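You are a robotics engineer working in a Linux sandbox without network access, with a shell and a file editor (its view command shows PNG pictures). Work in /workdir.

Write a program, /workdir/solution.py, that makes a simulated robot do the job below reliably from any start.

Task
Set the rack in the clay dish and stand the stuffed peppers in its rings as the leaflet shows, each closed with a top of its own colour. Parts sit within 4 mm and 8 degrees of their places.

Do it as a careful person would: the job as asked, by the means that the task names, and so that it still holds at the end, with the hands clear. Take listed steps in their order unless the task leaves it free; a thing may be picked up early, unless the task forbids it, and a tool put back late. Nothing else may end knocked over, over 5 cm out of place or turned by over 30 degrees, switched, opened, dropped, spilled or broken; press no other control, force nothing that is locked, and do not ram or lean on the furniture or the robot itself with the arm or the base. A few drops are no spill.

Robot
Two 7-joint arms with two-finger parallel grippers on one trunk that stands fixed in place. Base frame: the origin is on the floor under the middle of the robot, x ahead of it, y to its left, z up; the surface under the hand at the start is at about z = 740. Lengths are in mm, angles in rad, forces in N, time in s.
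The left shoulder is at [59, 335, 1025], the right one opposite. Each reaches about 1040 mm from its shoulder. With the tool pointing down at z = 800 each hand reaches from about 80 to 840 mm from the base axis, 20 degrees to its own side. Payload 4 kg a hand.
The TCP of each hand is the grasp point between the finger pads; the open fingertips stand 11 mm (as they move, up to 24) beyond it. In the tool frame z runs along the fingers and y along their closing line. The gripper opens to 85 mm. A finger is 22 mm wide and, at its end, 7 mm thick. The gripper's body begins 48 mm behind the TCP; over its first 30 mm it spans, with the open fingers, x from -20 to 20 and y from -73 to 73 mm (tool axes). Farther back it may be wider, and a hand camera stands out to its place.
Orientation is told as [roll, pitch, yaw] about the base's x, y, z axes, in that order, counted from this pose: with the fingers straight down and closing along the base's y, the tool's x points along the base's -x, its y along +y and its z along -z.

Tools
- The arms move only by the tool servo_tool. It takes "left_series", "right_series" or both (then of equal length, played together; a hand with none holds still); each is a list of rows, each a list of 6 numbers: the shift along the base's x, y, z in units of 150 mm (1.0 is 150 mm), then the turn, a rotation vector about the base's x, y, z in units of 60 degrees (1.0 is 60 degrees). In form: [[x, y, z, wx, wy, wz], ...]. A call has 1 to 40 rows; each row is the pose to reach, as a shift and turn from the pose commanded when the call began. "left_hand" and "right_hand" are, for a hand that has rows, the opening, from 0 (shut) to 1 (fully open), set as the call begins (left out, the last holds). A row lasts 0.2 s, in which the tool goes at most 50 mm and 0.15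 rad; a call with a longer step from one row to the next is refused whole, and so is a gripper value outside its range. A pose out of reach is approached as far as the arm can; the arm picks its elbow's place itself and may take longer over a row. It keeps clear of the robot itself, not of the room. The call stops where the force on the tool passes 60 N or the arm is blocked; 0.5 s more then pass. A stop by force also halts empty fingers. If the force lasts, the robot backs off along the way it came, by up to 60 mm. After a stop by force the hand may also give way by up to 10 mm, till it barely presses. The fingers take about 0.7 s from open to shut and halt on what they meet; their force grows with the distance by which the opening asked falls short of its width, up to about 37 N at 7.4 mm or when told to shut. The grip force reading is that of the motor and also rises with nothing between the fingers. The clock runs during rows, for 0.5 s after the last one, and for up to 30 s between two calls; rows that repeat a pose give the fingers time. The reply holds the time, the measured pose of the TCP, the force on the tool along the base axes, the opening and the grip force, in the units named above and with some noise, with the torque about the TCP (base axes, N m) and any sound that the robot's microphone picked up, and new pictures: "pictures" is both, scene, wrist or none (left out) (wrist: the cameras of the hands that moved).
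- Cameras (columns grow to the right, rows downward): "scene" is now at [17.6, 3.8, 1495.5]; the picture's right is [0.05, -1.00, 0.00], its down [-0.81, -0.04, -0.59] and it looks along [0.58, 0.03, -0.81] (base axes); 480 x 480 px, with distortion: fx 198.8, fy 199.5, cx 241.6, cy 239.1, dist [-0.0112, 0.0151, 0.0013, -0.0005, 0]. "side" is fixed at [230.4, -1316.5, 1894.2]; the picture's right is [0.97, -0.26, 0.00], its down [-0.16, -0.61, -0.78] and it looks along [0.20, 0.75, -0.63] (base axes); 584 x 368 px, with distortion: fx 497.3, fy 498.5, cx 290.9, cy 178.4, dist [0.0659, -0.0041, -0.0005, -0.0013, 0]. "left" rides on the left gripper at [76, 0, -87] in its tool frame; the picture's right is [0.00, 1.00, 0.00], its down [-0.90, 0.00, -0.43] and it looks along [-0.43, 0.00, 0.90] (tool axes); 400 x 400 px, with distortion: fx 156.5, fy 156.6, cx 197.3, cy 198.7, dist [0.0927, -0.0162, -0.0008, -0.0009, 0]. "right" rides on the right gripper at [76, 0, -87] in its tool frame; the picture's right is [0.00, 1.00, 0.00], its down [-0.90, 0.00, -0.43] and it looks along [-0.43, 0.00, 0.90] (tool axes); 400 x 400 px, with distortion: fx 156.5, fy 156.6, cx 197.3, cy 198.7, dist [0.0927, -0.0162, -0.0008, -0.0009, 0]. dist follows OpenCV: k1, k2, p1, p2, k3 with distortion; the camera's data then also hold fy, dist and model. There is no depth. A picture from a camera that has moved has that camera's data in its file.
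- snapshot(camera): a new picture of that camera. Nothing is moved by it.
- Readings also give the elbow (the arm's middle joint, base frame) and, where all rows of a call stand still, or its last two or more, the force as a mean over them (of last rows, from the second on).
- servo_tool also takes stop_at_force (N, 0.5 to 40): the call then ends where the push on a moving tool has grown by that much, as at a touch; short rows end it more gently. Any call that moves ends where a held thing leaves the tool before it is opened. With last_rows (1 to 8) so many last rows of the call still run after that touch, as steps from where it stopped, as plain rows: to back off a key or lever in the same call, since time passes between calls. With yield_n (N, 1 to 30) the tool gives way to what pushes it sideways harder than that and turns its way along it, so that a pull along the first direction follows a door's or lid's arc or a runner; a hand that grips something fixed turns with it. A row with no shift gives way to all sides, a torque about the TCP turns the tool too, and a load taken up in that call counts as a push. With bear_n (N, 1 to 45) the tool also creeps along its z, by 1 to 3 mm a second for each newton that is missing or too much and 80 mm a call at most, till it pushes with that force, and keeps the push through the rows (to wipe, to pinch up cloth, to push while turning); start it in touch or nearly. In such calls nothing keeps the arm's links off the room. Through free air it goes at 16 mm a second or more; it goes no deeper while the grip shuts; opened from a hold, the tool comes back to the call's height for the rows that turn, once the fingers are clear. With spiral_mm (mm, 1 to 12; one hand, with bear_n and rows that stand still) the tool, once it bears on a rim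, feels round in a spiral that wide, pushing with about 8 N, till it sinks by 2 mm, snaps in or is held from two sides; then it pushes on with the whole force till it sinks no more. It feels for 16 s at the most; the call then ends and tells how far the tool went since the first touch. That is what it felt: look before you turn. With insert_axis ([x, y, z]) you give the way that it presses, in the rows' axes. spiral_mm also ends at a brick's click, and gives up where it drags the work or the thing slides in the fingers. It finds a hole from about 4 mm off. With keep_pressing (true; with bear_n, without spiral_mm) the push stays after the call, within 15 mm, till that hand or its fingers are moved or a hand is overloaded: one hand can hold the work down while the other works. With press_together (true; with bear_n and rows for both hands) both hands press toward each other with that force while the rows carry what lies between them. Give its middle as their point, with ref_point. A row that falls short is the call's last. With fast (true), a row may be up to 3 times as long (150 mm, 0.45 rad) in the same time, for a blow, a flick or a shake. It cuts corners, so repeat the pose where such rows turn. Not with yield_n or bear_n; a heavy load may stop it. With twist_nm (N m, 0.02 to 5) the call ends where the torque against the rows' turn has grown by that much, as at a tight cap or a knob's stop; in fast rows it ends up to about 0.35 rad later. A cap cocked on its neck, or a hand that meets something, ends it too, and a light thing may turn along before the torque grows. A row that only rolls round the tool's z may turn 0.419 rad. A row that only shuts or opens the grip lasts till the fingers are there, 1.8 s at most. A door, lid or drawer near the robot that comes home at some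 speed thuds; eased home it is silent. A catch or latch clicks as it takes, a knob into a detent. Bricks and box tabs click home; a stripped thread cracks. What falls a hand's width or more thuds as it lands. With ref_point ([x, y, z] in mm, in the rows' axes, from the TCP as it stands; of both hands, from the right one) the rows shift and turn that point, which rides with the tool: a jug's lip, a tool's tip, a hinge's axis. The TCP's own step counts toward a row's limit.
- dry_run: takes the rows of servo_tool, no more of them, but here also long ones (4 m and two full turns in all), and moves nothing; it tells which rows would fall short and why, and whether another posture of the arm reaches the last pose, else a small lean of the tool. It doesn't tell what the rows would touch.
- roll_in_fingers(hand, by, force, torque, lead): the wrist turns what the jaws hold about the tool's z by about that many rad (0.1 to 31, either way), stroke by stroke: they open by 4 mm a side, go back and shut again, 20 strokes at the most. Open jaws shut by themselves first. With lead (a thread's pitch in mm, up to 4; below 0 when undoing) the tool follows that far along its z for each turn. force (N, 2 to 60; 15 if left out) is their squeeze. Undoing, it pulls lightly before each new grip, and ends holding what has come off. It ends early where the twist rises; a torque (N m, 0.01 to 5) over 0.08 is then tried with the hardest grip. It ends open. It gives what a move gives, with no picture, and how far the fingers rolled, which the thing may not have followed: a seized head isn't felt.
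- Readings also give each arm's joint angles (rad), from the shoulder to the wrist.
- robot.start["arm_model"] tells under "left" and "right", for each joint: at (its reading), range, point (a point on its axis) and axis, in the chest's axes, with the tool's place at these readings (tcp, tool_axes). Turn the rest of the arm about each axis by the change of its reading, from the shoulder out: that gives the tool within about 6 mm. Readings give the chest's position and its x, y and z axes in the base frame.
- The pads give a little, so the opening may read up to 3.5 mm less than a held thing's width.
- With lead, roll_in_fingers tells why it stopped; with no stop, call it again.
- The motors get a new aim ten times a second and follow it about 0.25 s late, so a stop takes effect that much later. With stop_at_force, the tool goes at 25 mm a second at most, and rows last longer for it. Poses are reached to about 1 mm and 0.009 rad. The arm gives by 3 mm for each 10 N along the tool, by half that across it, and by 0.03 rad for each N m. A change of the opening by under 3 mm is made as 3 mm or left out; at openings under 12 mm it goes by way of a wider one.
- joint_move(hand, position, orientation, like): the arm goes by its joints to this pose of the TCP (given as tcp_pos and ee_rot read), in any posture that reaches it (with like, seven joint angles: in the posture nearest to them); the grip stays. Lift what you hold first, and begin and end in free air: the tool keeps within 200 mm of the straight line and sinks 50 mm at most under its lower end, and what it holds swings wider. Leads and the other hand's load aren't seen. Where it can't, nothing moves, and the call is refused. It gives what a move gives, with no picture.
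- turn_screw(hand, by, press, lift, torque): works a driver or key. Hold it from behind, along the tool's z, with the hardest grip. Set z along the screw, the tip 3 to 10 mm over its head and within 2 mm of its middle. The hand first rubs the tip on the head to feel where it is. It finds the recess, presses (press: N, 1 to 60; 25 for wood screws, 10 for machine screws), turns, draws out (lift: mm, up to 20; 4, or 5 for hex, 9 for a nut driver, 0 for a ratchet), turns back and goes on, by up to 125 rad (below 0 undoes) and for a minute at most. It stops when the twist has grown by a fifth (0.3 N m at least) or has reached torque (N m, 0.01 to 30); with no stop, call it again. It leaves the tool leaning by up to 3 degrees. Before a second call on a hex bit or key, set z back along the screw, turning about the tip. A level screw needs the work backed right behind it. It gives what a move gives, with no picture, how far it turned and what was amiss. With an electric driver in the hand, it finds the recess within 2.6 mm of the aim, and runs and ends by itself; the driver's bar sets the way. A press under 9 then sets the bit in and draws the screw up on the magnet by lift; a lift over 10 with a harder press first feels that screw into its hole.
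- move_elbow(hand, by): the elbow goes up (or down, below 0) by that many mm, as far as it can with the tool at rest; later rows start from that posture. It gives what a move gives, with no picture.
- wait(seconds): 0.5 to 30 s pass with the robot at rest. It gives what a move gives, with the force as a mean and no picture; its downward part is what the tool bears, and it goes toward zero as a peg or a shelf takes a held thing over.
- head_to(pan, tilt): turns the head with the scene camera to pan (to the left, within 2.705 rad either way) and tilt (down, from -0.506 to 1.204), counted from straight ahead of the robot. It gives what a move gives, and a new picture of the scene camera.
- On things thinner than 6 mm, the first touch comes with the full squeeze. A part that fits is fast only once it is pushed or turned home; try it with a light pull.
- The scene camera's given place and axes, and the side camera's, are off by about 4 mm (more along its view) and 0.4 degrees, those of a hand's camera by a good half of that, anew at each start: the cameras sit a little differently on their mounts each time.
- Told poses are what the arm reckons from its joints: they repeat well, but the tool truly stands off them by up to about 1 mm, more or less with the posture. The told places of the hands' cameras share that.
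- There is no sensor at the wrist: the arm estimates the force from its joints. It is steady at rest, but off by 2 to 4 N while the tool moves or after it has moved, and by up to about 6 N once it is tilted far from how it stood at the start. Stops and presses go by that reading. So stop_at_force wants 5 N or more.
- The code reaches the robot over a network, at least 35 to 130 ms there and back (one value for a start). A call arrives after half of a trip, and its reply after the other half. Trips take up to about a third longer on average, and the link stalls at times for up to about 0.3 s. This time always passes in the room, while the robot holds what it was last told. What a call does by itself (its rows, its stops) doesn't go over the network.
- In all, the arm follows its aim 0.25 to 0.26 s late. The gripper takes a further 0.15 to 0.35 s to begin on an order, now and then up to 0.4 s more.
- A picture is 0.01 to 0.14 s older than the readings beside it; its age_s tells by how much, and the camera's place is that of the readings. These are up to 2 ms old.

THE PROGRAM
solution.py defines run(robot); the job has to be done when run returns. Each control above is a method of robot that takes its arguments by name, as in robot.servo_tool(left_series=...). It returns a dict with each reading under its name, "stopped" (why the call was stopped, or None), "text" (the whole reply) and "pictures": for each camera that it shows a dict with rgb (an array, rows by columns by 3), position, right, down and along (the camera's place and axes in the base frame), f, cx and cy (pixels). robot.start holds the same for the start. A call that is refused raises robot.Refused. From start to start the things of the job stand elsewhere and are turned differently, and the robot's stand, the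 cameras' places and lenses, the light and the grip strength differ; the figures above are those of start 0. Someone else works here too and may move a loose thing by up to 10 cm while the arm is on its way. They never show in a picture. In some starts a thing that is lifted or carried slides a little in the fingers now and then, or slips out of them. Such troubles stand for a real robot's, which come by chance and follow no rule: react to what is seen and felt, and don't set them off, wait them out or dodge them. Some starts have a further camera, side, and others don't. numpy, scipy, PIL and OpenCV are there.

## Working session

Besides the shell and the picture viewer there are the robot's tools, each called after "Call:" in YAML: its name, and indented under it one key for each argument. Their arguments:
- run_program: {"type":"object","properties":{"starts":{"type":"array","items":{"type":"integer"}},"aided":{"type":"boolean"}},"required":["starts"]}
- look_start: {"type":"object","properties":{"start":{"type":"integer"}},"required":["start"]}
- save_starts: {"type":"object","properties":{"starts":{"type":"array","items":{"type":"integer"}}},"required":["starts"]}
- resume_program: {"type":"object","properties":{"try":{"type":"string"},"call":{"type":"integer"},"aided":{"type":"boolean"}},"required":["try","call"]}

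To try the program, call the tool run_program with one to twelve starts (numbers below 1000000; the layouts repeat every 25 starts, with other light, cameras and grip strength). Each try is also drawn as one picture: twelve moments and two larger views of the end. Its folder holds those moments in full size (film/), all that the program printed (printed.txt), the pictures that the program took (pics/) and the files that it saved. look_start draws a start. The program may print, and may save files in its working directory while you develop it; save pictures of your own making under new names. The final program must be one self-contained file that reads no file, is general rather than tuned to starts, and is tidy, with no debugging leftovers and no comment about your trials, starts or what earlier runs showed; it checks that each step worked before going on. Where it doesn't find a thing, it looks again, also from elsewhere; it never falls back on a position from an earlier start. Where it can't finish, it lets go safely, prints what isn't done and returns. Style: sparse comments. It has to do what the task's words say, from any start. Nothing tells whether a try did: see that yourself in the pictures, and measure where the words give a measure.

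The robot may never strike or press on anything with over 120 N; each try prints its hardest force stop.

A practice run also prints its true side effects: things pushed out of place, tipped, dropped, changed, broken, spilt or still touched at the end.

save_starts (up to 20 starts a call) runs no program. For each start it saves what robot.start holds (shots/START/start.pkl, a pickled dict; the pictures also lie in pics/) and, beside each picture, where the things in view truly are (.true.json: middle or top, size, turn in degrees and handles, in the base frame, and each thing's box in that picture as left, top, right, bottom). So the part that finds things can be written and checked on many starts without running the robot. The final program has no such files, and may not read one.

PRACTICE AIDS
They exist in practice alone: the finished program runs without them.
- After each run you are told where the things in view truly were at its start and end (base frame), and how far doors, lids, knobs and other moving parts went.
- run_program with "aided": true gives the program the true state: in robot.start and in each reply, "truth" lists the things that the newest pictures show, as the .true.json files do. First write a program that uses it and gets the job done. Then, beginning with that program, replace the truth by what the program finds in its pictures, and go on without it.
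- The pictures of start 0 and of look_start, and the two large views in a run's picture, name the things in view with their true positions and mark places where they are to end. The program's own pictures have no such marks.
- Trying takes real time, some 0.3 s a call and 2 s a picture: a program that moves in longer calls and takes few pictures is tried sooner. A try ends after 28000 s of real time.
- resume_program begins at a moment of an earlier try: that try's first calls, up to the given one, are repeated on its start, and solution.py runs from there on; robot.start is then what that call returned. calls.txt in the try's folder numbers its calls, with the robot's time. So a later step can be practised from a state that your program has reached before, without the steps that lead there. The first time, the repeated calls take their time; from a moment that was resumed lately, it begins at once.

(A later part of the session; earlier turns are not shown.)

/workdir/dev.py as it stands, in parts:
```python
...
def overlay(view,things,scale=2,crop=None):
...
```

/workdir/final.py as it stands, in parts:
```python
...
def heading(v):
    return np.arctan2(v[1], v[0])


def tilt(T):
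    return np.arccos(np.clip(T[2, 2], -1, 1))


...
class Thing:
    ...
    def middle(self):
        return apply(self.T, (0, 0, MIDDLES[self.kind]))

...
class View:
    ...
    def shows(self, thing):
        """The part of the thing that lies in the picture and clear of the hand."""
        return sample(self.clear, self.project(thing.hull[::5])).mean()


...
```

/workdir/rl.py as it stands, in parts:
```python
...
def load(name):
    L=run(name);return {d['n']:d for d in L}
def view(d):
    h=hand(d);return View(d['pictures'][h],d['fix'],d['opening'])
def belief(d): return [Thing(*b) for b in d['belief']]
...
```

```bash
cd /workdir && cat src/f_job.py zdev.py ev.py rl.py dev.py mk.sh ed.py
```

```text
# ---------------------------------------------------------------- the job

# Places of the left hand (x, y, lean) for a look over the table, and for a second look if something is not found.
STATIONS = [(450, 260, .1), (640, 200, .45), (620, 400, .45)]
MORE_STATIONS = [(330, 120, 0), (330, 420, 0), (520, 540, .3), (740, 380, .6), (720, 90, .6)]
ATTEMPTS = 8

Load = namedtuple('Load', 'thing grip hold origin')


class Setback(Exception):
    """A step did not go as planned."""


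class Job:
    def __init__(self, robot):
        self.robot = robot
        self.arms = [Arm(robot, 'left'), Arm(robot, 'right')]
        self.scene = Scene()
        self.planner = Planner(self.scene)
        self.arm = self.load = None
        self.attempts = Counter()

    # moving

    def use(self, arm):
        """Makes this the working arm; the other one gets out of its way."""
        if self.arm not in (None, arm):
            self.across(hand_pose((430, 480 * self.arm.side, 1000), .3 * self.arm.side, .1))
        self.arm = arm
        if arm and arm.contorted():
            self.rise()
            arm.home()

    def rise(self):
        return self.arm.go(raised(self.arm.aim, max(990 - self.arm.aim[2, 3], 0)), step=30)

    def go(self, *goals, **options):
        if not self.arm.go(*goals, **options):
            self.planner.failed += goals[-1:]
            raise Setback(f'the {self.arm.name} arm did not get there')

    def across(self, goal, **options):
        """Goes to the goal at a height where the hand and its load clear everything on the way."""
        arm, start, thing = self.arm, self.arm.aim, self.load and self.load.thing
        points = np.vstack([hand_corners(min(arm.opening, 45))] + ([apply(inv(self.load.hold), HULLS[thing.kind])] if thing else []))
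        depth = max((points @ -T[2, :3]).max() for T in [start] + arm.path([goal], 100))
        level = self.scene.ceiling(start[:3, 3], goal[:3, 3], thing) + 14 + depth
        if start[2, 3] < level - 3:
            self.go(raised(start, level - start[2, 3]), step=30)
        if goal[2, 3] < level - 3:
            self.go(raised(goal, level - goal[2, 3]))
        self.go(goal, step=30 if goal[2, 3] < level - 3 else 45, **options)

    def feel_to(self, goal, force, step):
        """Moves until the hand touches something; returns how far it then is from the goal."""
        self.arm.go(goal, step=step, stop_at_force=force)
        return norm(self.arm.T[:3, 3] - goal[:3, 3])

    # looking

    def wake(self):
        """Brings both arms into an easy posture, finds how their cameras sit and takes a first look round."""
        views = []
        for arm in self.arms:
            arm.home()
        for arm in self.arms[::-1]:
            self.use(arm)
            pictures = [self.robot.start['pictures'][arm.name]]
            for x, y, lean in STATIONS:
                arm.go(hand_pose((x, y * arm.side, 1000), 0, lean), grip=85)
                pictures.append(arm.picture())
            arm.correction = calibrate(pictures[1:])
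            views += [View(picture, arm.correction, 85) for picture in pictures]
        self.survey(views)

    def tour(self, stations):
        views = []
        for arm in sorted(self.arms, key=lambda arm: arm is not self.arm):
            self.use(arm)
            for x, y, lean in stations:
                arm.go(hand_pose((x, y * arm.side, 1000), 0, lean), grip=85)
                views.append(arm.look())
            if self.scene.dish and len(self.scene.cloud(self.scene.dish.middle, self.scene.dish.middle, 90)):
                views += self.look_at(self.scene.dish)
                self.rise()
        return views

    def survey(self, views=None):
        """Looks for whatever is not known, from further places if need be."""
        scene = self.scene
        if not views:
            self.rise()
            views = self.tour(STATIONS)
        scene.update(views, .62)
        if not (scene.dish and scene.rack) or scene.missing():
            scene.update(views + self.tour(MORE_STATIONS), .52)

    def look_at(self, thing, count=2):
        views = []
        for T in self.planner.vantages(self.arm, thing, count):
            self.across(T)
            views.append(self.arm.look())
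        return views

    def inspect(self, thing, views=()):
        """Measures a thing from close by and makes sure that its neighbours are where they were."""
        scene = self.scene
        views = list(views) + self.look_at(thing)
        if not scene.measure(thing, views):
            scene.phantoms.append(thing.middle)
            self.lose(thing, 'is not where it was')
        for part in scene.parts:
            if part is not thing and norm(part.middle - thing.middle) < 130 and not scene.in_dish(part) and scene.gone(part, views):
                self.lose(part, 'is not where it was')
        return views

    def lose(self, thing, why):
        self.scene.forget(thing)
        raise Setback(f'the {thing} {why}')

    def check_load(self, view=None):
        """Makes sure that the load is still held; returns the hand's pose in its frame, as measured in the view."""
        thing, grip, hold, _ = self.load
        if not self.arm.holds(grip):
            self.load = None
            self.lose(thing, 'is not in the fingers')
        pivot = pose((0, 0, fingertip(grip.width) - grip.over))
        for swing in (0, .25, -.25, .5, -.5, .8, -.8):
            thing.T = self.arm.T @ pivot @ pitched(swing) @ inv(hold @ pivot)
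            if not view or self.scene.track(thing, [view], LOOSE if thing.kind == 'rack' else HELD, 12):
                return inv(thing.T) @ self.arm.T
        thing.T = self.arm.T @ inv(hold)
        raise Setback(f'the {thing} is not held as it should be')

    # handling

    def pick(self, thing, plan, views):
        arm, grip, scene = self.arm, plan.grip, self.scene
        thing.T = thing.T @ plan.spin
        self.across(hover(thing.T @ plan.hold, 65), grip=grip.wide, rest=2)
        view = arm.look()
        if not (scene.still_there(thing, view, 7) and scene.track(thing, views + [view])):
            self.lose(thing, 'has moved')
        goal = thing.T @ plan.hold
        if self.feel_to(goal, 8, 5) > 7:
            self.planner.failed.append(goal)
            raise Setback(f'something is in the way of the {thing}')
        if not scene.still_there(thing, arm.look(), 6):
            self.lose(thing, 'has moved')
        if grip is BY_STEM:
            arm.go(grip=16, rest=3)
        arm.go(grip=grip.ask, rest=5)
        scene.note_spot(thing)
        hold = inv(thing.T) @ arm.T
        if thing.kind != 'rack':
            hold = hold @ pose((0, apply(inv(hold), grip.height * UP)[1], 0))
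        self.load = Load(thing, grip, hold, arm.T)
        if not arm.holds(grip):
            self.planner.failed.append(goal)
        self.check_load()
        self.go(raised(arm.aim, scene.ceiling(thing.middle, thing.middle, thing) + 14 - thing.hull[:, 2].min()), step=25)
        return self.check_load(arm.look())

    def put(self, goal, hold, tilted):
        """Sets the load down at its goal, or at a free spot if it has none."""
        arm, scene, (thing, grip, _, _) = self.arm, self.scene, self.load
        cost, place, local = self.planner.placing(arm, thing, goal, grip, hold, tilted)
        if cost == np.inf:
            raise Setback(f'there is no way to set the {thing} down')
        for last in (False, False, True):
            if goal:
                hand = goal() @ local @ hold
                back = 0 if thing.kind == 'rack' else 75
                height = scene.ceiling(hand[:3, 3], hand[:3, 3], thing) + (60 if thing.kind == 'rack' else 15) - place[2, 3]
                self.across(pose(height * UP - back * unit(hand[:3, 0] * (1, 1, 0))) @ hand)
                self.check_load()
                view = arm.look()
                hold = self.check_load(view)
                if not scene.confirm_place(thing, goal(), view):
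                    raise Setback(f'the place for the {thing} is not as it was')
                place = goal()
            hand = place @ local @ hold
            self.across(raised(hand, {'rack': 48, 'pepper': 38, 'top': 20}[thing.kind]))
            self.check_load()
            self.feel_to(raised(hand, 9), 6, 5)
            if not arm.reply['stopped']:
                lag = (arm.aim - arm.T)[:3, 3] * (.7, .7, 0)
                self.feel_to(pose(lag - 4 * UP) @ hand, 5, 2.5)
            self.check_load()
            short = arm.T[2, 3] - hand[2, 3]
            if short < (14 if not goal else 9 if last or thing.kind == 'pepper' else 3):
                break
            if last or not goal:
                self.planner.failed.append(hand)
                raise Setback(f'the {thing} does not go down into its place')
        thing.T = place @ local
        self.let_go()

    def let_go(self):
        arm, grip = self.arm, self.load.grip
        self.load = None
        arm.go(raised(arm.aim, arm.T[2, 3] - arm.aim[2, 3]), grip=grip.free, rest=4)
        self.go(hover(arm.aim, 30), raised(hover(arm.aim, 30), 60), step=20)

    def transfer(self, thing, goal, depth=0):
        """Takes a thing to its goal. If it has none or lies too badly for that, it is stood on a free spot."""
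        scene = self.scene
        middle = thing.middle[1] if thing.kind == 'rack' or not goal else (2 * thing.middle[1] + goal()[1, 3]) / 3
        self.use(self.arm if abs(middle) < 120 else self.arms[int(middle < 0)])
        if thing.kind == 'rack':
            self.inspect(scene.dish)
        views, tilted = self.inspect(thing), tilt(thing.T)
        arms = sorted(self.arms, key=lambda arm: arm is not self.arm)
        plan = self.planner.plan(arms, thing, goal)
        if goal and plan.cost > 25:
            aside = self.planner.plan(arms, thing, None)
            if aside.cost < plan.cost - 10:
                plan, goal = aside, None
        if plan.cost == np.inf:
            return self.make_room(thing, depth)
        self.use(plan.arm)
        self.put(goal, self.pick(thing, plan, views), tilted)
        view = self.arm.look()
        if thing.kind == 'pepper' and goal:
            if not scene.track(thing, [view], limit=6):
                self.lose(thing, 'does not stand in its ring')
        else:
            self.inspect(thing, [view])

    def make_room(self, thing, depth):
        """Moves the nearest part away from a thing that cannot be gripped; a top goes before its pepper."""
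        near = [part for part in self.scene.parts if part is not thing and norm((part.middle - thing.middle)[:2]) < 130]
        if not near or depth > 1:
            raise Setback(f'the {thing} cannot be reached')
        self.transfer(min(near, key=lambda part: norm((part.middle - thing.middle)[:2]) - part.middle[2] / 5), None, depth + 1)

    def recover(self):
        """Sets a load back where it came from and brings the open hand up."""
        arm = self.arm
        if self.load:
            thing, grip, _, origin = self.load
            if arm.holds(grip):
                try:
                    self.across(raised(origin, 20))
                except Setback:
                    pass
                self.feel_to(raised(arm.aim, origin[2, 3] - 2 - arm.aim[2, 3]), 5, 3)
            self.scene.forget(thing)
            self.load = None
            arm.go(grip=grip.free, rest=4)
        if not self.rise():
            arm.home()

    # deciding

    def open_steps(self):
        """What is still to be done, in the leaflet's order: a name, the kind and colour needed, and the place for it."""
        scene = self.scene
        if not (scene.dish and scene.rack and scene.rack_seated()):
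            return [('set the rack in the dish', ('rack', 'wire'), scene.dish and scene.rack_place)]
        rings = [(k, colour) for k, (colour, _) in enumerate(PATTERN)]
        return ([(f'stand a {colour} pepper in ring {k + 1}', ('pepper', colour), partial(scene.pepper_place, k))
                 for k, colour in rings if not scene.pepper_in(k)] +
                [(f'close the {colour} pepper in ring {k + 1}', ('top', colour), scene.pepper_in(k) and partial(scene.top_place, scene.pepper_in(k)))
                 for k, colour in rings if not scene.top_on(k)])

    def step(self):
        """Does the next thing that can be done; False if there is none."""
        scene = self.scene
        if not scene.dish:
            return False
        seated = scene.seated()
        strays = [part for part in scene.parts if scene.in_dish(part) and part not in seated]
        for name, need, goal in self.open_steps():
            fitting = [thing for thing in scene.things if (thing.kind, thing.colour) == need and thing not in seated]
            if not (goal and fitting) or self.attempts[name] >= ATTEMPTS:
                continue
            thing = min(fitting, key=lambda thing: norm(thing.middle - goal()[:3, 3]) + 500 * (tilt(thing.T) > 1) - 2000 * (thing in strays))
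            blocking = [stray for stray in strays if stray is not thing and self.attempts[str(stray)] < ATTEMPTS]
            if blocking:
                thing, goal = max(blocking, key=lambda stray: stray.middle[2]), None
            self.attempts[name if goal else str(thing)] += 1
            self.transfer(thing, goal)
            return True
        return False

    def final_check(self):
        """Looks the dish over once more; True if nothing has changed."""
        scene, before = self.scene, len(self.open_steps())
        if scene.dish:
            scene.update(self.look_at(scene.dish, 3), .62)
        return len(self.open_steps()) == before

    def run(self):
        action = self.wake
        for _ in range(120):
            try:
                if action:
                    action()
                    action = None
                if not self.step() and self.final_check():
                    break
            except (Setback, self.robot.Refused) as setback:
                print(f'Looking again: {setback}.')
                self.recover()
                action = self.survey
        self.use(None)
        for name, _, _ in self.open_steps():
            print(f'Not done: {name}.')


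def run(robot):
    Job(robot).run()


# ---- development logging (not part of the final program)
import pickle, time, traceback
_f=open('log.txt','w');LOG=[];TR=[]
def log(*a): _f.write(' '.join(str(np.round(x,1)) if isinstance(x,np.ndarray) else '%.2f'%x if isinstance(x,float) else str(x) for x in a)+'\n');_f.flush()
def tname(th): return {'pepper':f'stuffed {th.colour} pepper','top':f'{th.colour} pepper top','rack':'pepper rack','dish':'clay dish'}[th.kind]
def vs(th):
    c=[t for t in TR if t['name']==tname(th)];m=apply(th.T,(0,0,{'pepper':30,'top':17.5,'rack':38.5,'dish':20}[th.kind]))
    s=f'{th} at {np.round(m)} tilt {np.degrees(tilt(th.T)):.0f}'
    if not c: return s
    t=min(c,key=lambda t:norm(m-t['centre']));return s+f" err {np.round(m-t['centre'],1)} true tilt {t['tilt']}"
JOB=[None];T0=time.time()
class Spy:
    def __init__(s,r): s.r=r;s.start=r.start;s.Refused=r.Refused;s.n=0;s.keep('start',{},r.start)
    def keep(s,name,kw,reply):
        d={k:v for k,v in reply.items() if k not in('pictures',)}
        d['pictures']={n:{**c,'rgb':cv2.imencode('.png',c['rgb'])[1]} for n,c in reply.get('pictures',{}).items()}
        d['tag']=name;d['n']=s.n;d['kw']={k:v for k,v in kw.items() if 'series' not in k};j=JOB[0]
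        if name=='snapshot':
            a=j.arm;d['opening']=a.opening;d['fix']=a.correction;d['T']=a.T;d['belief']=[(t.kind,t.colour,t.T.copy()) for t in j.scene.things]
            TR[:]=reply.get('truth',[])
        LOG.append(d)
    def __getattr__(s,name):
        def call(**kw):
            s.n+=1
            try: reply=getattr(s.r,name)(**kw)
            except s.Refused as e: log('REFUSED',s.n,name,e);raise
            s.keep(name,kw,reply)
            if reply.get('stopped') and 'stop_at_force' not in kw: log('  STOPPED',s.n,name,reply['stopped'])
            return reply
        return call
def trace(cls,name,fmt):
    f=getattr(cls,name)
    def g(s,*a,**k):
        r=f(s,*a,**k);m=fmt(s,r,*a,**k)
        if m: log(f'[{JOB[0].robot.n}]',name,*m)
        return r
    setattr(cls,name,g)
_fit,_like=fit,likeness;LAST=[0.,0.]
def fit(*a): LAST[0]=float(_fit(*a));return LAST[0]
def likeness(*a): LAST[1]=float(_like(*a));return LAST[1]
trace(Scene,'track',lambda s,r,th,v,*a,**k:(float(r) or 'FAIL',len(v),*LAST,vs(th)))
trace(Scene,'measure',lambda s,r,th,v:(r or 'FAIL',vs(th)))
trace(Scene,'update',lambda s,r,v,l:(len(v),len(s.things),'missing',dict(s.missing()),'real t',time.time()-T0))
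trace(Planner,'plan',lambda s,r,a,th,g:(float(r.cost),r.arm and r.arm.name,r.grip and r.grip.height,r.arm and float(np.arccos(-r.hold[2,2])*np.sign(r.hold[0,2])),bool(g)))
trace(Job,'feel_to',lambda s,r,g,*a:(s.arm.T[:3,3]-g[:3,3],s.arm.reply['stopped'] and 'touch',s.arm.reply[s.arm.name+'_wrist_force'],s.arm.opening,s.arm.squeeze))
trace(Arm,'go',lambda s,r,*g,**k:not r and 'stop_at_force' not in k and ('NOT THERE',s.T[:3,3],g and g[-1][:3,3],s.reply['text'][-150:].replace('\n','|')))
_tr=Job.transfer
def _transfer(s,th,goal,depth=0):
    log(f'[{s.robot.n}] ===',th,'goal' if goal else 'aside','t',s.arm.reply['t']);return _tr(s,th,goal,depth)
Job.transfer=_transfer
_se=Setback.__init__
def _sinit(s,m): log(f'[{JOB[0].robot.n}] !!! SETBACK',m);_se(s,m)
Setback.__init__=_sinit
def run(robot):
    JOB[0]=Job(Spy(robot))
    try: JOB[0].run()
    except Exception: log(traceback.format_exc());raise
    finally: pickle.dump(LOG,open('log.pkl','wb'));log('end real',time.time()-T0)
import sys;sys.path.insert(0,'/workdir')
from dev import *
import re
ALL=[]
for r in sorted(sum([glob.glob('/workdir/runs/'+a+'*') for a in sys.argv[1:]],[]),key=os.path.getmtime):
    try: L=pickle.load(open(r+'/log.pkl','rb'))
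    except Exception: print(r,'no log');continue
    S=[d for d in L if d['tag']=='snapshot' and d.get('truth')]
    txt=open(r+'/log.txt').read();out=''
    if S:
        T=truths(S[-3:]);g=lambda k:[t for t in T if tkind(t)[0]==k]
        try:
            D=tpose(g('dish')[0]);R=tpose(g('rack')[0]);E=[]
            for c,b in PATTERN:
                pd,pr=apply(D,ring_place(b))[:2],apply(R,ring_place(b))[:2]
                if D[:3,0]@R[:3,0]<0: pr=apply(R,-ring_place(b))[:2]
                p,t=(min((x for x in g(k) if tkind(x)[1]==c),key=lambda x:norm(x['centre'][:2]-pd)) for k in('pepper','top'))
                P,Q=np.array(p['centre'][:2]),np.array(t['centre'][:2]);E.append([*(P-pd),*(P-pr),*(Q-P),*(Q-pd),t['tilt'],t['centre'][2]])
            E=np.array(E);ALL.append(E);m=norm(E[:,:8].reshape(-1,4,2)).max(0)
            out=f'rack {(R-D)[:3,3]} max p-dish %.1f p-rack %.1f t-p %.1f t-dish %.1f'%tuple(m)+f' tilt {E[:,8].max()} z {E[:,9].min()}-{E[:,9].max()}'
        except Exception as e: out='incomplete '+repr(e)
    print(os.path.basename(r),out,txt.strip().split('\n')[-1][:40],re.findall(r'\[(\d+)\] !!! SETBACK',txt))
if ALL:
    E=np.vstack(ALL);E=E[norm(E[:,:8])<15];print('mean',E.mean(0)[:8],'sd',E.std(0)[:8])
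import sys;sys.path.insert(0,'/workdir')
from dev import *
def load(name):
    L=run(name);return {d['n']:d for d in L}
def view(d):
    h=hand(d);return View(d['pictures'][h],d['fix'],d['opening'])
def belief(d): return [Thing(*b) for b in d['belief']]
def side(d): return next((h for h in('left','right') if h+'_hand' in d['kw'] or d['kw'].get('hand')==h or d['kw'].get('camera')==h),None)
import sys,os,pickle,time
sys.path.insert(0,'/workdir')
from data import *
from mont import mont
for _f in sorted(glob.glob('/workdir/src/[a-c]*.py')): exec(compile(open(_f).read(),_f,'exec'))
def told(c):
    T=np.eye(4);T[:3]=np.array([c['right'],c['down'],c['along'],c['position']]).T;return T
def fixes(L): return {h:calibrate([d['pictures'][h] for d in L[:7] if h in d['pictures']]) for h in('left','right')}
def tkind(t):
    w=t['name'].split()
    return ('pepper',w[1]) if w[0]=='stuffed' else ('top',w[0]) if w[-1]=='top' else ('rack','wire') if w[-1]=='rack' else ('dish','clay') if w[-1]=='dish' else None
def tpose(t): return pose(np.array(t['centre'])-UP*t['size'][2]/2,UP*np.radians(t['yaw']))
def mkview(d,F):
    h=hand(d);return View(d['pictures'][h],F[h],d[h+'_opening'])
def survey_views(L,F):
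    return [View(L[0]['pictures'][h],F[h],85) for h in F]+[mkview(d,F) for d in L if d['tag']=='survey']
def truths(ds):
    return list({(t['name'],tuple(t['centre'])):t for d in ds for t in d['truth'] if tkind(t)}.values())
def boxmid(th): return apply(th.T,(0,0,{'pepper':30,'top':17.5,'rack':38.5,'dish':20}[th.kind]))
def cmp(th,T):
    c=[t for t in T if tkind(t)==(th.kind,th.colour)]
    if not c: return np.full(3,999.),0,None
    t=min(c,key=lambda t:norm(boxmid(th)-t['centre']));return boxmid(th)-t['centre'],np.degrees(tilt(th.T))-t['tilt'],t
def overlay(view,things,scale=2,crop=None):
    im=cv2.resize(view.lens['rgb'][:,:,::-1],None,fx=scale,fy=scale,interpolation=cv2.INTER_CUBIC)
    im=(im*(.6+.4*cv2.resize(view.clear,None,fx=scale,fy=scale))[...,None]+(1-cv2.resize(view.clear,None,fx=scale,fy=scale))[...,None]*[60,0,0]).astype(np.uint8)
    for th in things:
        if th.colour in COLOURS:
            for n,l,p in parts(view,th):
                u=cv2.convexHull(np.float32((view.project(p)+.5)*scale-.5));cv2.polylines(im,[np.round(u*8).astype(np.int32)],True,(255,255,0),1,cv2.LINE_AA,3)
        else:
            for u in (view.project(th.hull)+.5)*scale-.5: cv2.circle(im,tuple(np.round(u*8).astype(int).tolist()),5,(255,0,255),-1,cv2.LINE_AA,3)
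    if crop is not None:
        u=(view.project(crop[0])*scale).astype(int);r=int(crop[1]*scale);im=np.pad(im,((r,r),(r,r),(0,0)));u=u.clip(0,400*scale);im=im[u[1]:u[1]+2*r,u[0]:u[0]+2*r]
    return im
#!/bin/bash
cd /workdir; cat src/[a-f]*.py > final.py; if [ "$1" = final ]; then cp final.py solution.py; else cat final.py zdev.py > solution.py; fi; python -m py_compile solution.py; wc -l solution.py
def sub(p,*pairs):
    p='/workdir/'+p;s=open(p).read()
    for a,b in zip(pairs[::2],pairs[1::2]):
        assert s.count(a)==1,(p,a,s.count(a))
        s=s.replace(a,b)
    open(p,'w').write(s)
```

```bash
cd /workdir && ls runs | tail -8; grep -n -E "===|SETBACK|update|STOPPED|REFUSED|plan|NOT THERE" runs/014_start2/log.txt | cut -c1-200 | sed -n 1,120p; cat runs/014_start2/printed.txt | head -40
```

```text
012_start9
013_start0
014_start10
014_start2
014_start3
014_start5
014_start7
014_start9
2:[15] update 8 16 missing {} real t 65.24
3:[15] === wire rack goal t 28.90
9:[23] plan 0.44 left 24.00 0.00 True
22:[45] === yellow pepper goal t 87.40
26:[52] plan 0.38 left 47 0.48 True
38:[70] === red pepper goal t 119.10
42:[77] plan 1.17 left 47 0.32 True
54:[94] === red pepper goal t 152.40
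58:[103] plan 1.01 right 47 0.32 True
70:[121] === green pepper goal t 193.70
74:[128] plan 0.11 right 47 0.32 True
86:[146] === green pepper goal t 229.50
90:[153] plan 0.81 right 47 0.16 True
102:[171] === green pepper goal t 263.60
106:[178] plan 0.78 right 47 0.32 True
112:  STOPPED 188 servo_tool stopped in row 5 (right hand): the held thing left the tool; the commanded pose is now the measured one
113:[188] go NOT THERE [702.9 -66.7 910. ] [635.1  19.  911.1]  -0.0001, 1.0]]|head pan, tilt: [0.049, 0.759]|stopped in row 5 (right hand): the held thing left the tool; the commanded pose is now the
114:[188] !!! SETBACK the right arm did not get there
116:[214] update 10 16 missing {} real t 323.80
117:[214] === green pepper goal t 317.20
121:[223] plan 0.37 right 47 0.32 True
133:[241] === green pepper goal t 362.80
136:[248] plan inf None None None True
137:[248] plan inf None None None False
138:[248] === green top aside t 371.30
142:[254] plan 2.68 right 28 0.48 False
153:[278] === green pepper goal t 414.80
156:[286] plan inf None None None True
157:[286] plan inf None None None False
158:[286] === red pepper aside t 428.00
162:[293] plan 3.89 right 47 0.16 False
173:[315] === red pepper goal t 472.80
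177:[324] plan 1.08 right 47 0.16 True
189:[342] === green pepper goal t 509.50
192:[349] plan inf None None None True
193:[349] plan inf None None None False
194:[349] === red pepper aside t 521.50
198:[355] plan 4.12 right 47 0.32 False
209:[377] === red pepper goal t 566.60
213:[386] plan 1.09 right 47 0.16 True
225:[403] === green pepper goal t 604.20
228:[410] plan inf None None None True
229:[410] plan inf None None None False
230:[410] === red pepper aside t 614.80
234:[416] plan 4.23 right 47 0.32 False
245:[438] === red pepper goal t 657.90
249:[447] plan 1.07 right 47 0.16 True
261:[465] === green pepper goal t 695.50
264:[472] plan inf None None None True
265:[472] plan inf None None None False
266:[472] === red pepper aside t 706.00
270:[478] plan 4.49 right 47 0.32 False
281:[500] === red pepper goal t 751.30
285:[509] plan 1.11 right 47 0.16 True
297:[527] === green pepper goal t 788.60
300:[534] plan inf None None None True
301:[534] plan inf None None None False
302:[534] === red pepper aside t 799.00
306:[540] plan 4.38 right 47 0.32 False
317:[562] === red pepper goal t 840.90
321:[571] plan 1.22 right 47 0.16 True
333:[589] === green pepper goal t 876.80
336:[596] plan inf None None None True
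337:[596] plan inf None None None False
338:[596] === red pepper aside t 887.40
342:[602] plan 4.69 right 47 0.32 False
353:[624] === red pepper goal t 931.20
357:[633] plan 1.27 right 47 0.32 True
362:  STOPPED 640 servo_tool stopped in row 4 (right hand): the held thing left the tool; the commanded pose is now the measured one
363:[640] go NOT THERE [ 645.8 -213.8  903.8] [ 647.2 -213.   903.5] 0.0, 0.0, 1.0]]|head pan, tilt: [0.049, 0.759]|stopped in row 4 (right hand): the held thing left the tool; the commanded pose is n
364:[640] !!! SETBACK the right arm did not get there
366:[666] update 10 16 missing {} real t 1069.64
367:[666] === red pepper goal t 985.70
371:[674] plan 1.29 right 47 0.16 True
377:  STOPPED 684 servo_tool stopped in row 5 (right hand): the held thing left the tool; the commanded pose is now the measured one
378:[684] go NOT THERE [ 650.3 -151.9  906.4] [649.9 -69.8 908.6] 0]]|head pan, tilt: [0.049, 0.759]|heard: thud|stopped in row 5 (right hand): the held thing left the tool; the commanded pose is now 
379:[684] !!! SETBACK the right arm did not get there
381:[710] update 10 16 missing {} real t 1131.62
382:[710] === green pepper goal t 1054.90
385:[717] plan inf None None None True
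386:[717] plan inf None None None False
387:[717] === red pepper aside t 1064.50
390:[726] plan inf None None None False
391:[726] === green pepper aside t 1081.90
394:[734] plan inf None None None False
395:[734] !!! SETBACK the green pepper cannot be reached
397:[759] update 10 16 missing {} real t 1188.63
398:[759] === yellow top goal t 1124.90
402:[767] plan 0.75 left 28 0.32 True
414:[793] === red top goal t 1178.60
417:[802] plan 2.58 right 28 0.32 True
429:[830] === green top goal t 1235.70
433:[839] plan 1.05 right 28 0.32 True
445:[865] === green top goal t 1282.90
448:[874] plan 1.46 left 28 0.32 True
460:[902] === green top goal t 1340.80
464:[911] plan 0.17 right 28 0.48 True
477:[945] update 3 16 missing {} real t 1454.68
Looking again: the right arm did not get there.
Looking again: the right arm did not get there.
Looking again: the right arm did not get there.
Looking again: the green pepper cannot be reached.
Not done: stand a red pepper in ring 3.
Not done: stand a green pepper in ring 7.
Not done: close the red pepper in ring 3.
Not done: close the green pepper in ring 7.
```

```bash
cd /workdir && head -40 runs/014_start7/log.txt | cut -c1-220
```

```text
[15] track 0.92 8 0.92 0.00 clay dish at [651.  75. 772.] tilt 0 err [ 1.3  0.1 -0. ] true tilt 0
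[15] update 8 16 missing {} real t 56.69
[15] === wire rack goal t 29.70
[19] track 0.98 2 0.98 0.61 clay dish at [651.  74. 772.] tilt 0 err [ 0.7 -1.2 -0.2] true tilt 0
[19] measure True clay dish at [651.  74. 772.] tilt 0 err [ 0.7 -1.2 -0.2] true tilt 0
[23] track 0.94 2 0.94 0.61 wire rack at [782. 409. 785.] tilt 4 err [-0.4  0.1  1.2] true tilt 4
[23] measure True wire rack at [782. 409. 785.] tilt 4 err [-0.4  0.1  1.2] true tilt 4
[23] plan 0.50 left 24.00 0.15 True
[26] track 0.97 1 0.97 0.61 wire rack at [781. 409. 784.] tilt 4 err [-0.7  0.1 -0.4] true tilt 4
[26] track 0.94 3 0.94 0.61 wire rack at [782. 409. 785.] tilt 4 err [-0.4  0.1  0.6] true tilt 4
[27] feel_to [-0.3  1.2 -0.6] None [-0.7, 0.4, 0.3] 50.40 0.10
[28] track FAIL 1 0.94 0.61 wire rack at [782. 409. 785.] tilt 4 err [-0.4  0.1  0.6] true tilt 4
[28] !!! SETBACK the wire rack has moved
[43] track 0.91 6 0.91 0.61 clay dish at [651.  75. 772.] tilt 0 err [ 1.3 -0.3 -0.1] true tilt 0
[43] update 6 16 missing {} real t 95.28
[43] === wire rack goal t 87.10
[48] track 0.95 2 0.95 0.61 clay dish at [651.  74. 772.] tilt 0 err [ 0.6 -1.1 -0.4] true tilt 0
[48] measure True clay dish at [651.  74. 772.] tilt 0 err [ 0.6 -1.1 -0.4] true tilt 0
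[52] track 0.93 2 0.93 0.61 wire rack at [782. 409. 785.] tilt 4 err [-0.3  0.2  0.8] true tilt 4
[52] measure True wire rack at [782. 409. 785.] tilt 4 err [-0.3  0.2  0.8] true tilt 4
[52] plan 0.50 left 24.00 0.15 True
[55] track 0.95 1 0.95 0.61 wire rack at [781. 409. 784.] tilt 4 err [-0.9 -0.  -0.2] true tilt 4
[55] track 0.94 3 0.94 0.61 wire rack at [782. 409. 785.] tilt 4 err [-0.4  0.2  0.6] true tilt 4
[56] feel_to [0.1 0.7 0.3] None [-0.6, 0.1, 0.0] 50.40 0.20
[57] track FAIL 1 0.94 0.61 wire rack at [782. 409. 785.] tilt 4 err [-0.4  0.2  0.6] true tilt 4
[57] !!! SETBACK the wire rack has moved
[72] track 0.92 6 0.92 0.61 clay dish at [651.  75. 772.] tilt 0 err [ 1.5 -0.2 -0.3] true tilt 0
[72] update 6 16 missing {} real t 130.40
[72] === wire rack goal t 134.90
[77] track 0.96 2 0.96 0.61 clay dish at [651.  74. 772.] tilt 0 err [ 0.8 -1.1 -0.4] true tilt 0
[77] measure True clay dish at [651.  74. 772.] tilt 0 err [ 0.8 -1.1 -0.4] true tilt 0
[81] track 0.94 2 0.94 0.61 wire rack at [782. 409. 786.] tilt 4 err [-0.4  0.3  1.8] true tilt 4
[81] measure True wire rack at [782. 409. 786.] tilt 4 err [-0.4  0.3  1.8] true tilt 4
[81] plan 0.51 left 24.00 0.15 True
[84] track 0.98 1 0.98 0.61 wire rack at [781. 409. 784.] tilt 4 err [-0.9  0.2 -0.3] true tilt 4
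[84] track 0.94 3 0.94 0.61 wire rack at [782. 409. 785.] tilt 4 err [-0.5  0.3  1.1] true tilt 4
[85] feel_to [-0.3 -0.1  0. ] None [0.6, 0.9, 0.4] 50.40 0.10
[86] track FAIL 1 0.94 0.61 wire rack at [782. 409. 785.] tilt 4 err [-0.5  0.3  1.1] true tilt 4
[86] !!! SETBACK the wire rack has moved
[101] track 0.92 6 0.92 0.61 clay dish at [651.  75. 772.] tilt 0 err [ 1.3 -0.  -0.4] true tilt 0
```

```bash
cd /workdir && cat > /tmp/v1.py <<'E'
from rl import *
L=load('014_start7');d=L[28];v=view(d);B=belief(d);print(v.shows(B[1]))
ims=[overlay(v,B[1:2],1.5)]
L=load('014_start2')
for n in (248,246,734):
    while L[n]['tag']!='snapshot': n-=1
    d=L[n];v=view(d);ims.append(overlay(v,belief(d),1.5))
for t in belief(L[734]): print(t,t.middle.round(),np.degrees(tilt(t.T)).round(),np.degrees(heading(t.T[:3,2] if tilt(t.T)>.5 else t.T[:3,0])).round())
cv2.imwrite('/tmp/a.png',np.vstack([np.hstack(ims[:2]),np.hstack(ims[2:])]))
E
python - < /tmp/v1.py
```

```text
0.34290814
clay dish [651.  73. 783.] 0.0 90.0
wire rack [651.  73. 783.] 0.0 90.0
green top [513. 471. 756.] 40.0 -179.0
green top [ 504. -279.  751.] 13.0 -0.0
green top [ 830. -219.  762.] 0.0 30.0
green top [ 475. -188.  748.] 8.0 3.0
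red top [508. 348. 754.] 30.0 180.0
yellow top [559. 265. 761.] 2.0 93.0
red top [ 597. -382.  750.] 1.0 -51.0
yellow pepper [653.  70. 791.] 0.0 -75.0
red pepper [652. 143. 791.] 0.0 75.0
green pepper [593. 107. 791.] 0.0 30.0
green pepper [711.  39. 791.] 0.0 15.0
green pepper [593.  40. 791.] 0.0 30.0
green pepper [728. -82. 777.] 84.0 172.0
red pepper [ 675. -131.  777.] 87.0 60.0
```

View /tmp/a.png

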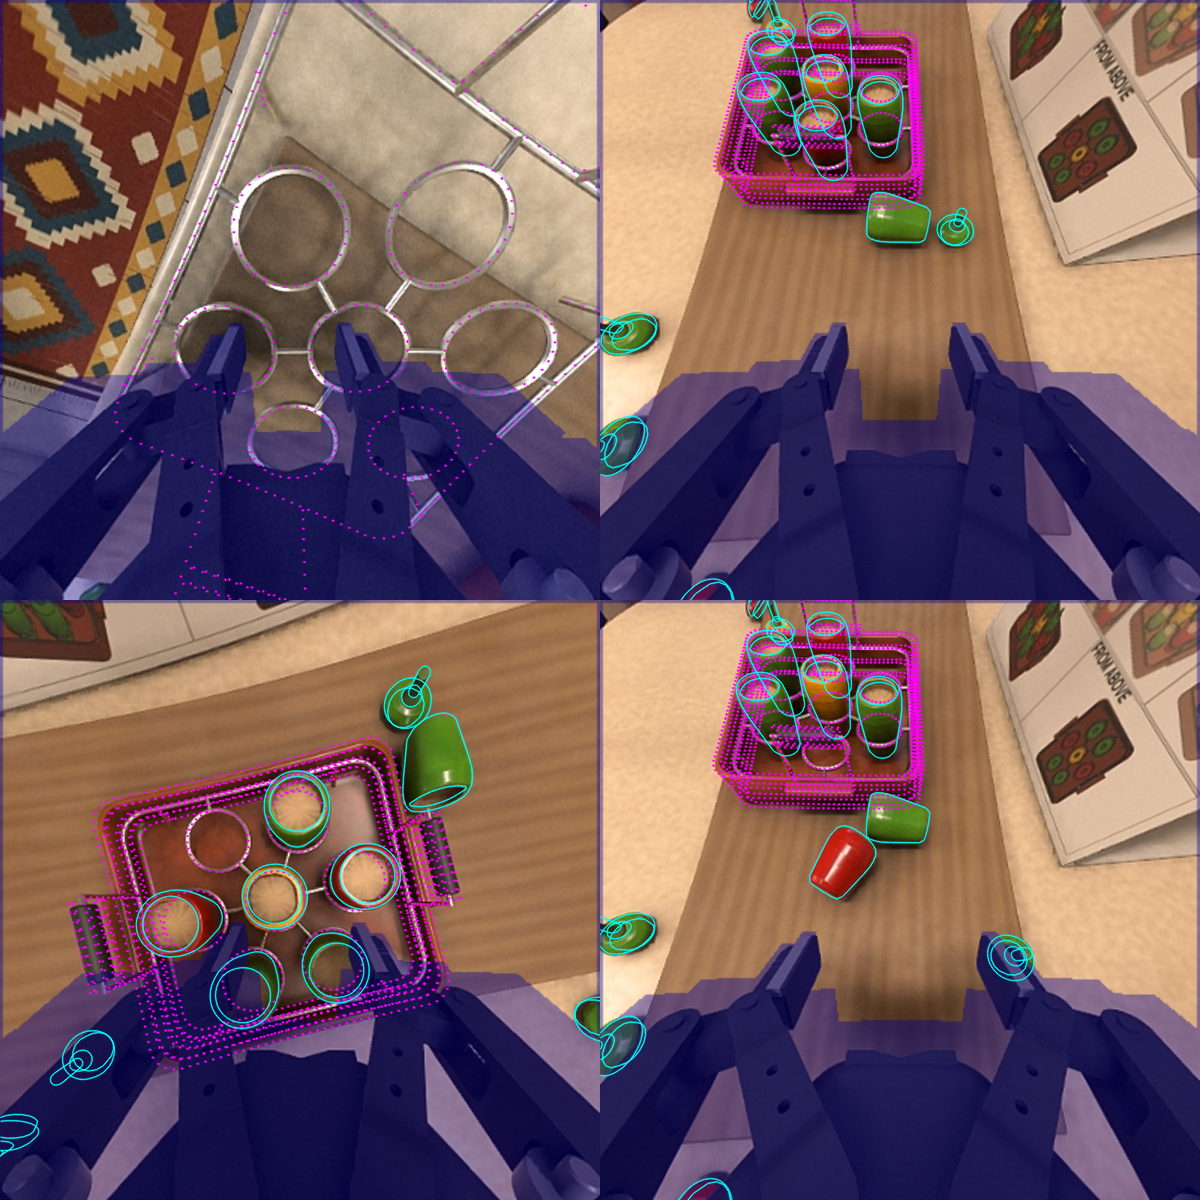

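```bash
cd /workdir && python ev.py 013 014; nproc; grep -n -B8 -A3 "STOPPED" runs/014_start10/log.txt | cut -c1-200 | sed -n 1,60p
```

```text
013_start0 rack [1.  0.  6.5] max p-dish 2.4 p-rack 1.6 t-p 3.0 t-dish 4.5 tilt 0.0 z 830.0-830.0 end real 706.20 ['383', '483', '573']
014_start7 rack [132.  334.   -6.5] max p-dish 346.3 p-rack 684.8 t-p 553.6 t-dish 299.3 tilt 0.0 z 757.0-769.0 end real 388.55 ['28', '57', '86', '115', '144', '173', '202', '231']
014_start3 rack [ 2.  -1.   6.5] max p-dish 4.6 p-rack 2.4 t-p 2.2 t-dish 5.7 tilt 0.0 z 830.0-830.0 end real 735.09 []
014_start9 rack [ 2.  -1.   6.5] max p-dish 3.5 p-rack 1.4 t-p 2.2 t-dish 4.4 tilt 0.0 z 830.0-830.0 end real 784.28 ['69']
014_start10 rack [1.  0.  6.5] max p-dish 1.3 p-rack 1.7 t-p 2.2 t-dish 2.0 tilt 27.0 z 830.0-833.0 end real 1168.43 ['35', '36', '92', '393', '434', '472', '510', '548', '751']
014_start5 rack [2.  3.  6.5] max p-dish 4.4 p-rack 1.1 t-p 2.2 t-dish 5.0 tilt 0.0 z 830.0-830.0 end real 1213.81 ['35', '36', '251', '293', '334', '374', '418', '551']
014_start2 rack [ 1.  -1.   6.5] max p-dish 136.4 p-rack 137.4 t-p 1.4 t-dish 135.4 tilt 0.0 z 830.0-830.0 end real 1456.81 ['188', '640', '684', '734']
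mean [ 1.48 -0.05 -0.04 -0.1  -0.07 -0.33  1.41 -0.38] sd [1.04 1.69 0.82 0.74 0.75 1.23 1.47 1.88]
2
196-[381] track 0.87 2 0.85 0.89 red top at [ 500. -420.  761.] tilt 12 err [-0.1  0.3  1.3] true tilt 11
197-[381] measure True red top at [ 500. -420.  761.] tilt 12 err [-0.1  0.3  1.3] true tilt 11
198-[381] plan 2.00 left 28 0.48 True
199-[386] track 0.89 1 0.91 0.87 red top at [ 500. -420.  760.] tilt 12 err [-0.3 -0.3  0.1] true tilt 11
200-[386] track 0.88 3 0.87 0.89 red top at [ 500. -420.  761.] tilt 11 err [-0.2 -0.1  1. ] true tilt 11
201-[387] feel_to [-0.9 -0.5 -0.8] None [1.1, -0.7, -0.1] 36.40 0.10
202-[388] track 0.93 1 0.96 0.91 red top at [ 500. -420.  759.] tilt 11 err [-0.2  0.1 -1.2] true tilt 11
203-[392] track 0.85 1 0.84 0.86 red top at [ 499. -420.  824.] tilt 11 err [-0.6  0.3 -0.6] true tilt 11
204:  STOPPED 393 servo_tool stopped in row 2 (left hand): the arm was blocked (hand on the other arm); the commanded pose is now the measured one
205-[393] go NOT THERE [ 488.9 -408.7  880.8] [ 491.1 -412.6  908.2]  [-0.082, 0.874]|stops so far: 1|stopped in row 2 (left hand): the arm was blocked (hand on the other arm); the commanded pose is n
206-[393] !!! SETBACK the left arm did not get there
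207-[396] feel_to [-0.5  0.3  2.4] touch [1.4, -1.0, 0.0] 9.20 17.20
208:  STOPPED 398 servo_tool stopped in row 7 (left hand): the arm was blocked (hand on the other arm); the commanded pose is now the measured one
209-[398] go NOT THERE [ 486.  -407.5  889.4] [ 490.1 -412.7  990. ]  [-0.082, 0.874]|stops so far: 2|stopped in row 7 (left hand): the arm was blocked (hand on the other arm); the commanded pose is n
210-[413] go NOT THERE [ 451.5 -267.6 1006.5] [ 450. -260. 1000.] 2]|chest position: [0.0, -0.1, 1024.7]|chest axes: [[1.0, 0.0, 0.0], [0.0, 1.0, 0.0], [0.0, 0.0, 1.0]]|head pan, tilt: [-0.082, 0.874]
211-[423] track 0.82 10 0.82 0.86 clay dish at [673. -33. 772.] tilt 0 err [ 0.1 -1.4 -0.2] true tilt 0
212-[423] update 10 16 missing {} real t 664.47
213-[423] === red top goal t 649.50
214-[431] track 0.87 2 0.85 0.88 red top at [ 500. -419.  761.] tilt 11 err [-0.5  0.9  1.2] true tilt 11
215-[431] measure True red top at [ 500. -419.  761.] tilt 11 err [-0.5  0.9  1.2] true tilt 11
216-[431] plan 2.02 left 28 0.48 True
217-[434] go NOT THERE [ 483.9 -416.9  874. ] [ 481.  -418.7  877.5] 7]|chest position: [0.0, -0.1, 1024.7]|chest axes: [[1.0, 0.0, 0.0], [0.0, 1.0, 0.0], [0.0, 0.0, 1.0]]|head pan, tilt: [-0.082, 0.8
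218-[434] !!! SETBACK the left arm did not get there
219:  STOPPED 435 servo_tool stopped in row 4 (left hand): the arm was blocked (hand on the other arm); the commanded pose is now the measured one
220-[435] go NOT THERE [ 483.9 -416.6  886.3] [ 483.9 -416.9  990. ]  [-0.082, 0.874]|stops so far: 3|stopped in row 4 (left hand): the arm was blocked (hand on the other arm); the commanded pose is n
221-REFUSED 436 joint_move it found no way there; nothing moved
222-[437] go NOT THERE [448.5 263.9 990.5] [ 450.  260. 1000.] 7]|chest position: [0.0, -0.1, 1024.7]|chest axes: [[1.0, 0.0, 0.0], [0.0, 1.0, 0.0], [0.0, 0.0, 1.0]]|head pan, tilt: [-0.082, 0.874]|st
--
224-[461] track 0.82 10 0.82 0.88 clay dish at [673. -33. 772.] tilt 0 err [-0.4 -1.4  0.1] true tilt 0
225-[461] update 10 16 missing {} real t 715.92
226-[461] === red top goal t 710.70
227-[469] track 0.87 2 0.85 0.88 red top at [ 499. -419.  762.] tilt 12 err [-0.8  0.8  1.6] true tilt 11
228-[469] measure True red top at [ 499. -419.  762.] tilt 12 err [-0.8  0.8  1.6] true tilt 11
229-[469] plan 2.04 left 28 0.48 True
230-[472] go NOT THERE [ 483.3 -418.3  873.3] [ 480.3 -419.1  877.6] t position: [0.0, -0.2, 1024.7]|chest axes: [[1.0, 0.0, 0.0], [0.0, 1.0, 0.0001], [0.0, -0.0001, 1.0]]|head pan, tilt: [-0.082, 0.8
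231-[472] !!! SETBACK the left arm did not get there
232:  STOPPED 473 servo_tool stopped in row 4 (left hand): the arm was blocked (hand on the other arm); the commanded pose is now the measured one
233-[473] go NOT THERE [ 483.2 -417.6  885.2] [ 483.3 -418.3  990. ]  [-0.082, 0.874]|stops so far: 4|stopped in row 4 (left hand): the arm was blocked (hand on the other arm); the commanded pose is n
234-REFUSED 474 joint_move it found no way there; nothing moved
235-[475] go NOT THERE [449.4 265.9 990.7] [ 450.  260. 1000.] t position: [0.0, -0.1, 1024.7]|chest axes: [[1.0, 0.0001, 0.0], [-0.0001, 1.0, 0.0], [0.0, 0.0, 1.0]]|head pan, tilt: [-0.082, 0.874]|st
--
237-[499] track 0.82 10 0.82 0.88 clay dish at [672. -33. 772.] tilt 0 err [-0.6 -1.2  0.2] true tilt 0
238-[499] update 10 16 missing {} real t 763.83
239-[499] === red top goal t 765.60
240-[507] track 0.87 2 0.85 0.88 red top at [ 499. -419.  761.] tilt 11 err [-0.7  0.8  1.4] true tilt 11
241-[507] measure True red top at [ 499. -419.  761.] tilt 11 err [-0.7  0.8  1.4] true tilt 11
242-[507] plan 2.03 left 28 0.48 True
243-[510] go NOT THERE [ 483.  -417.6  872.9] [ 480.8 -418.8  877.5] st position: [0.0, 0.0, 1024.7]|chest axes: [[1.0, 0.0, 0.0], [0.0, 1.0, -0.0001], [0.0, 0.0001, 1.0]]|head pan, tilt: [-0.082, 0.8
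244-[510] !!! SETBACK the left arm did not get there
245:  STOPPED 511 servo_tool stopped in row 4 (left hand): the arm was blocked (hand on the other arm); the commanded pose is now the measured one
246-[511] go NOT THERE [ 483.6 -418.   891.6] [ 483.  -417.6  990. ]  [-0.082, 0.874]|stops so far: 5|stopped in row 4 (left hand): the arm was blocked (hand on the other arm); the commanded pose is n
247-REFUSED 512 joint_move it found no way there; nothing moved
248-[513] go NOT THERE [447.4 268.  982.7] [ 450.  260. 1000.] t position: [0.0, -0.1, 1024.7]|chest axes: [[1.0, 0.0001, 0.0], [-0.0001, 1.0, 0.0], [0.0, 0.0, 1.0]]|head pan, tilt: [-0.082, 0.874]|st
--
250-[537] track 0.79 10 0.79 0.88 clay dish at [673. -33. 772.] tilt 0 err [-0.4 -1.4  0.3] true tilt 0
251-[537] update 10 16 missing {} real t 810.46
252-[537] === red top goal t 822.90
253-[545] track 0.87 2 0.85 0.88 red top at [ 499. -419.  762.] tilt 12 err [-0.7  1.1  1.5] true tilt 11
254-[545] measure True red top at [ 499. -419.  762.] tilt 12 err [-0.7  1.1  1.5] true tilt 11
255-[545] plan 2.05 left 28 0.48 True
```

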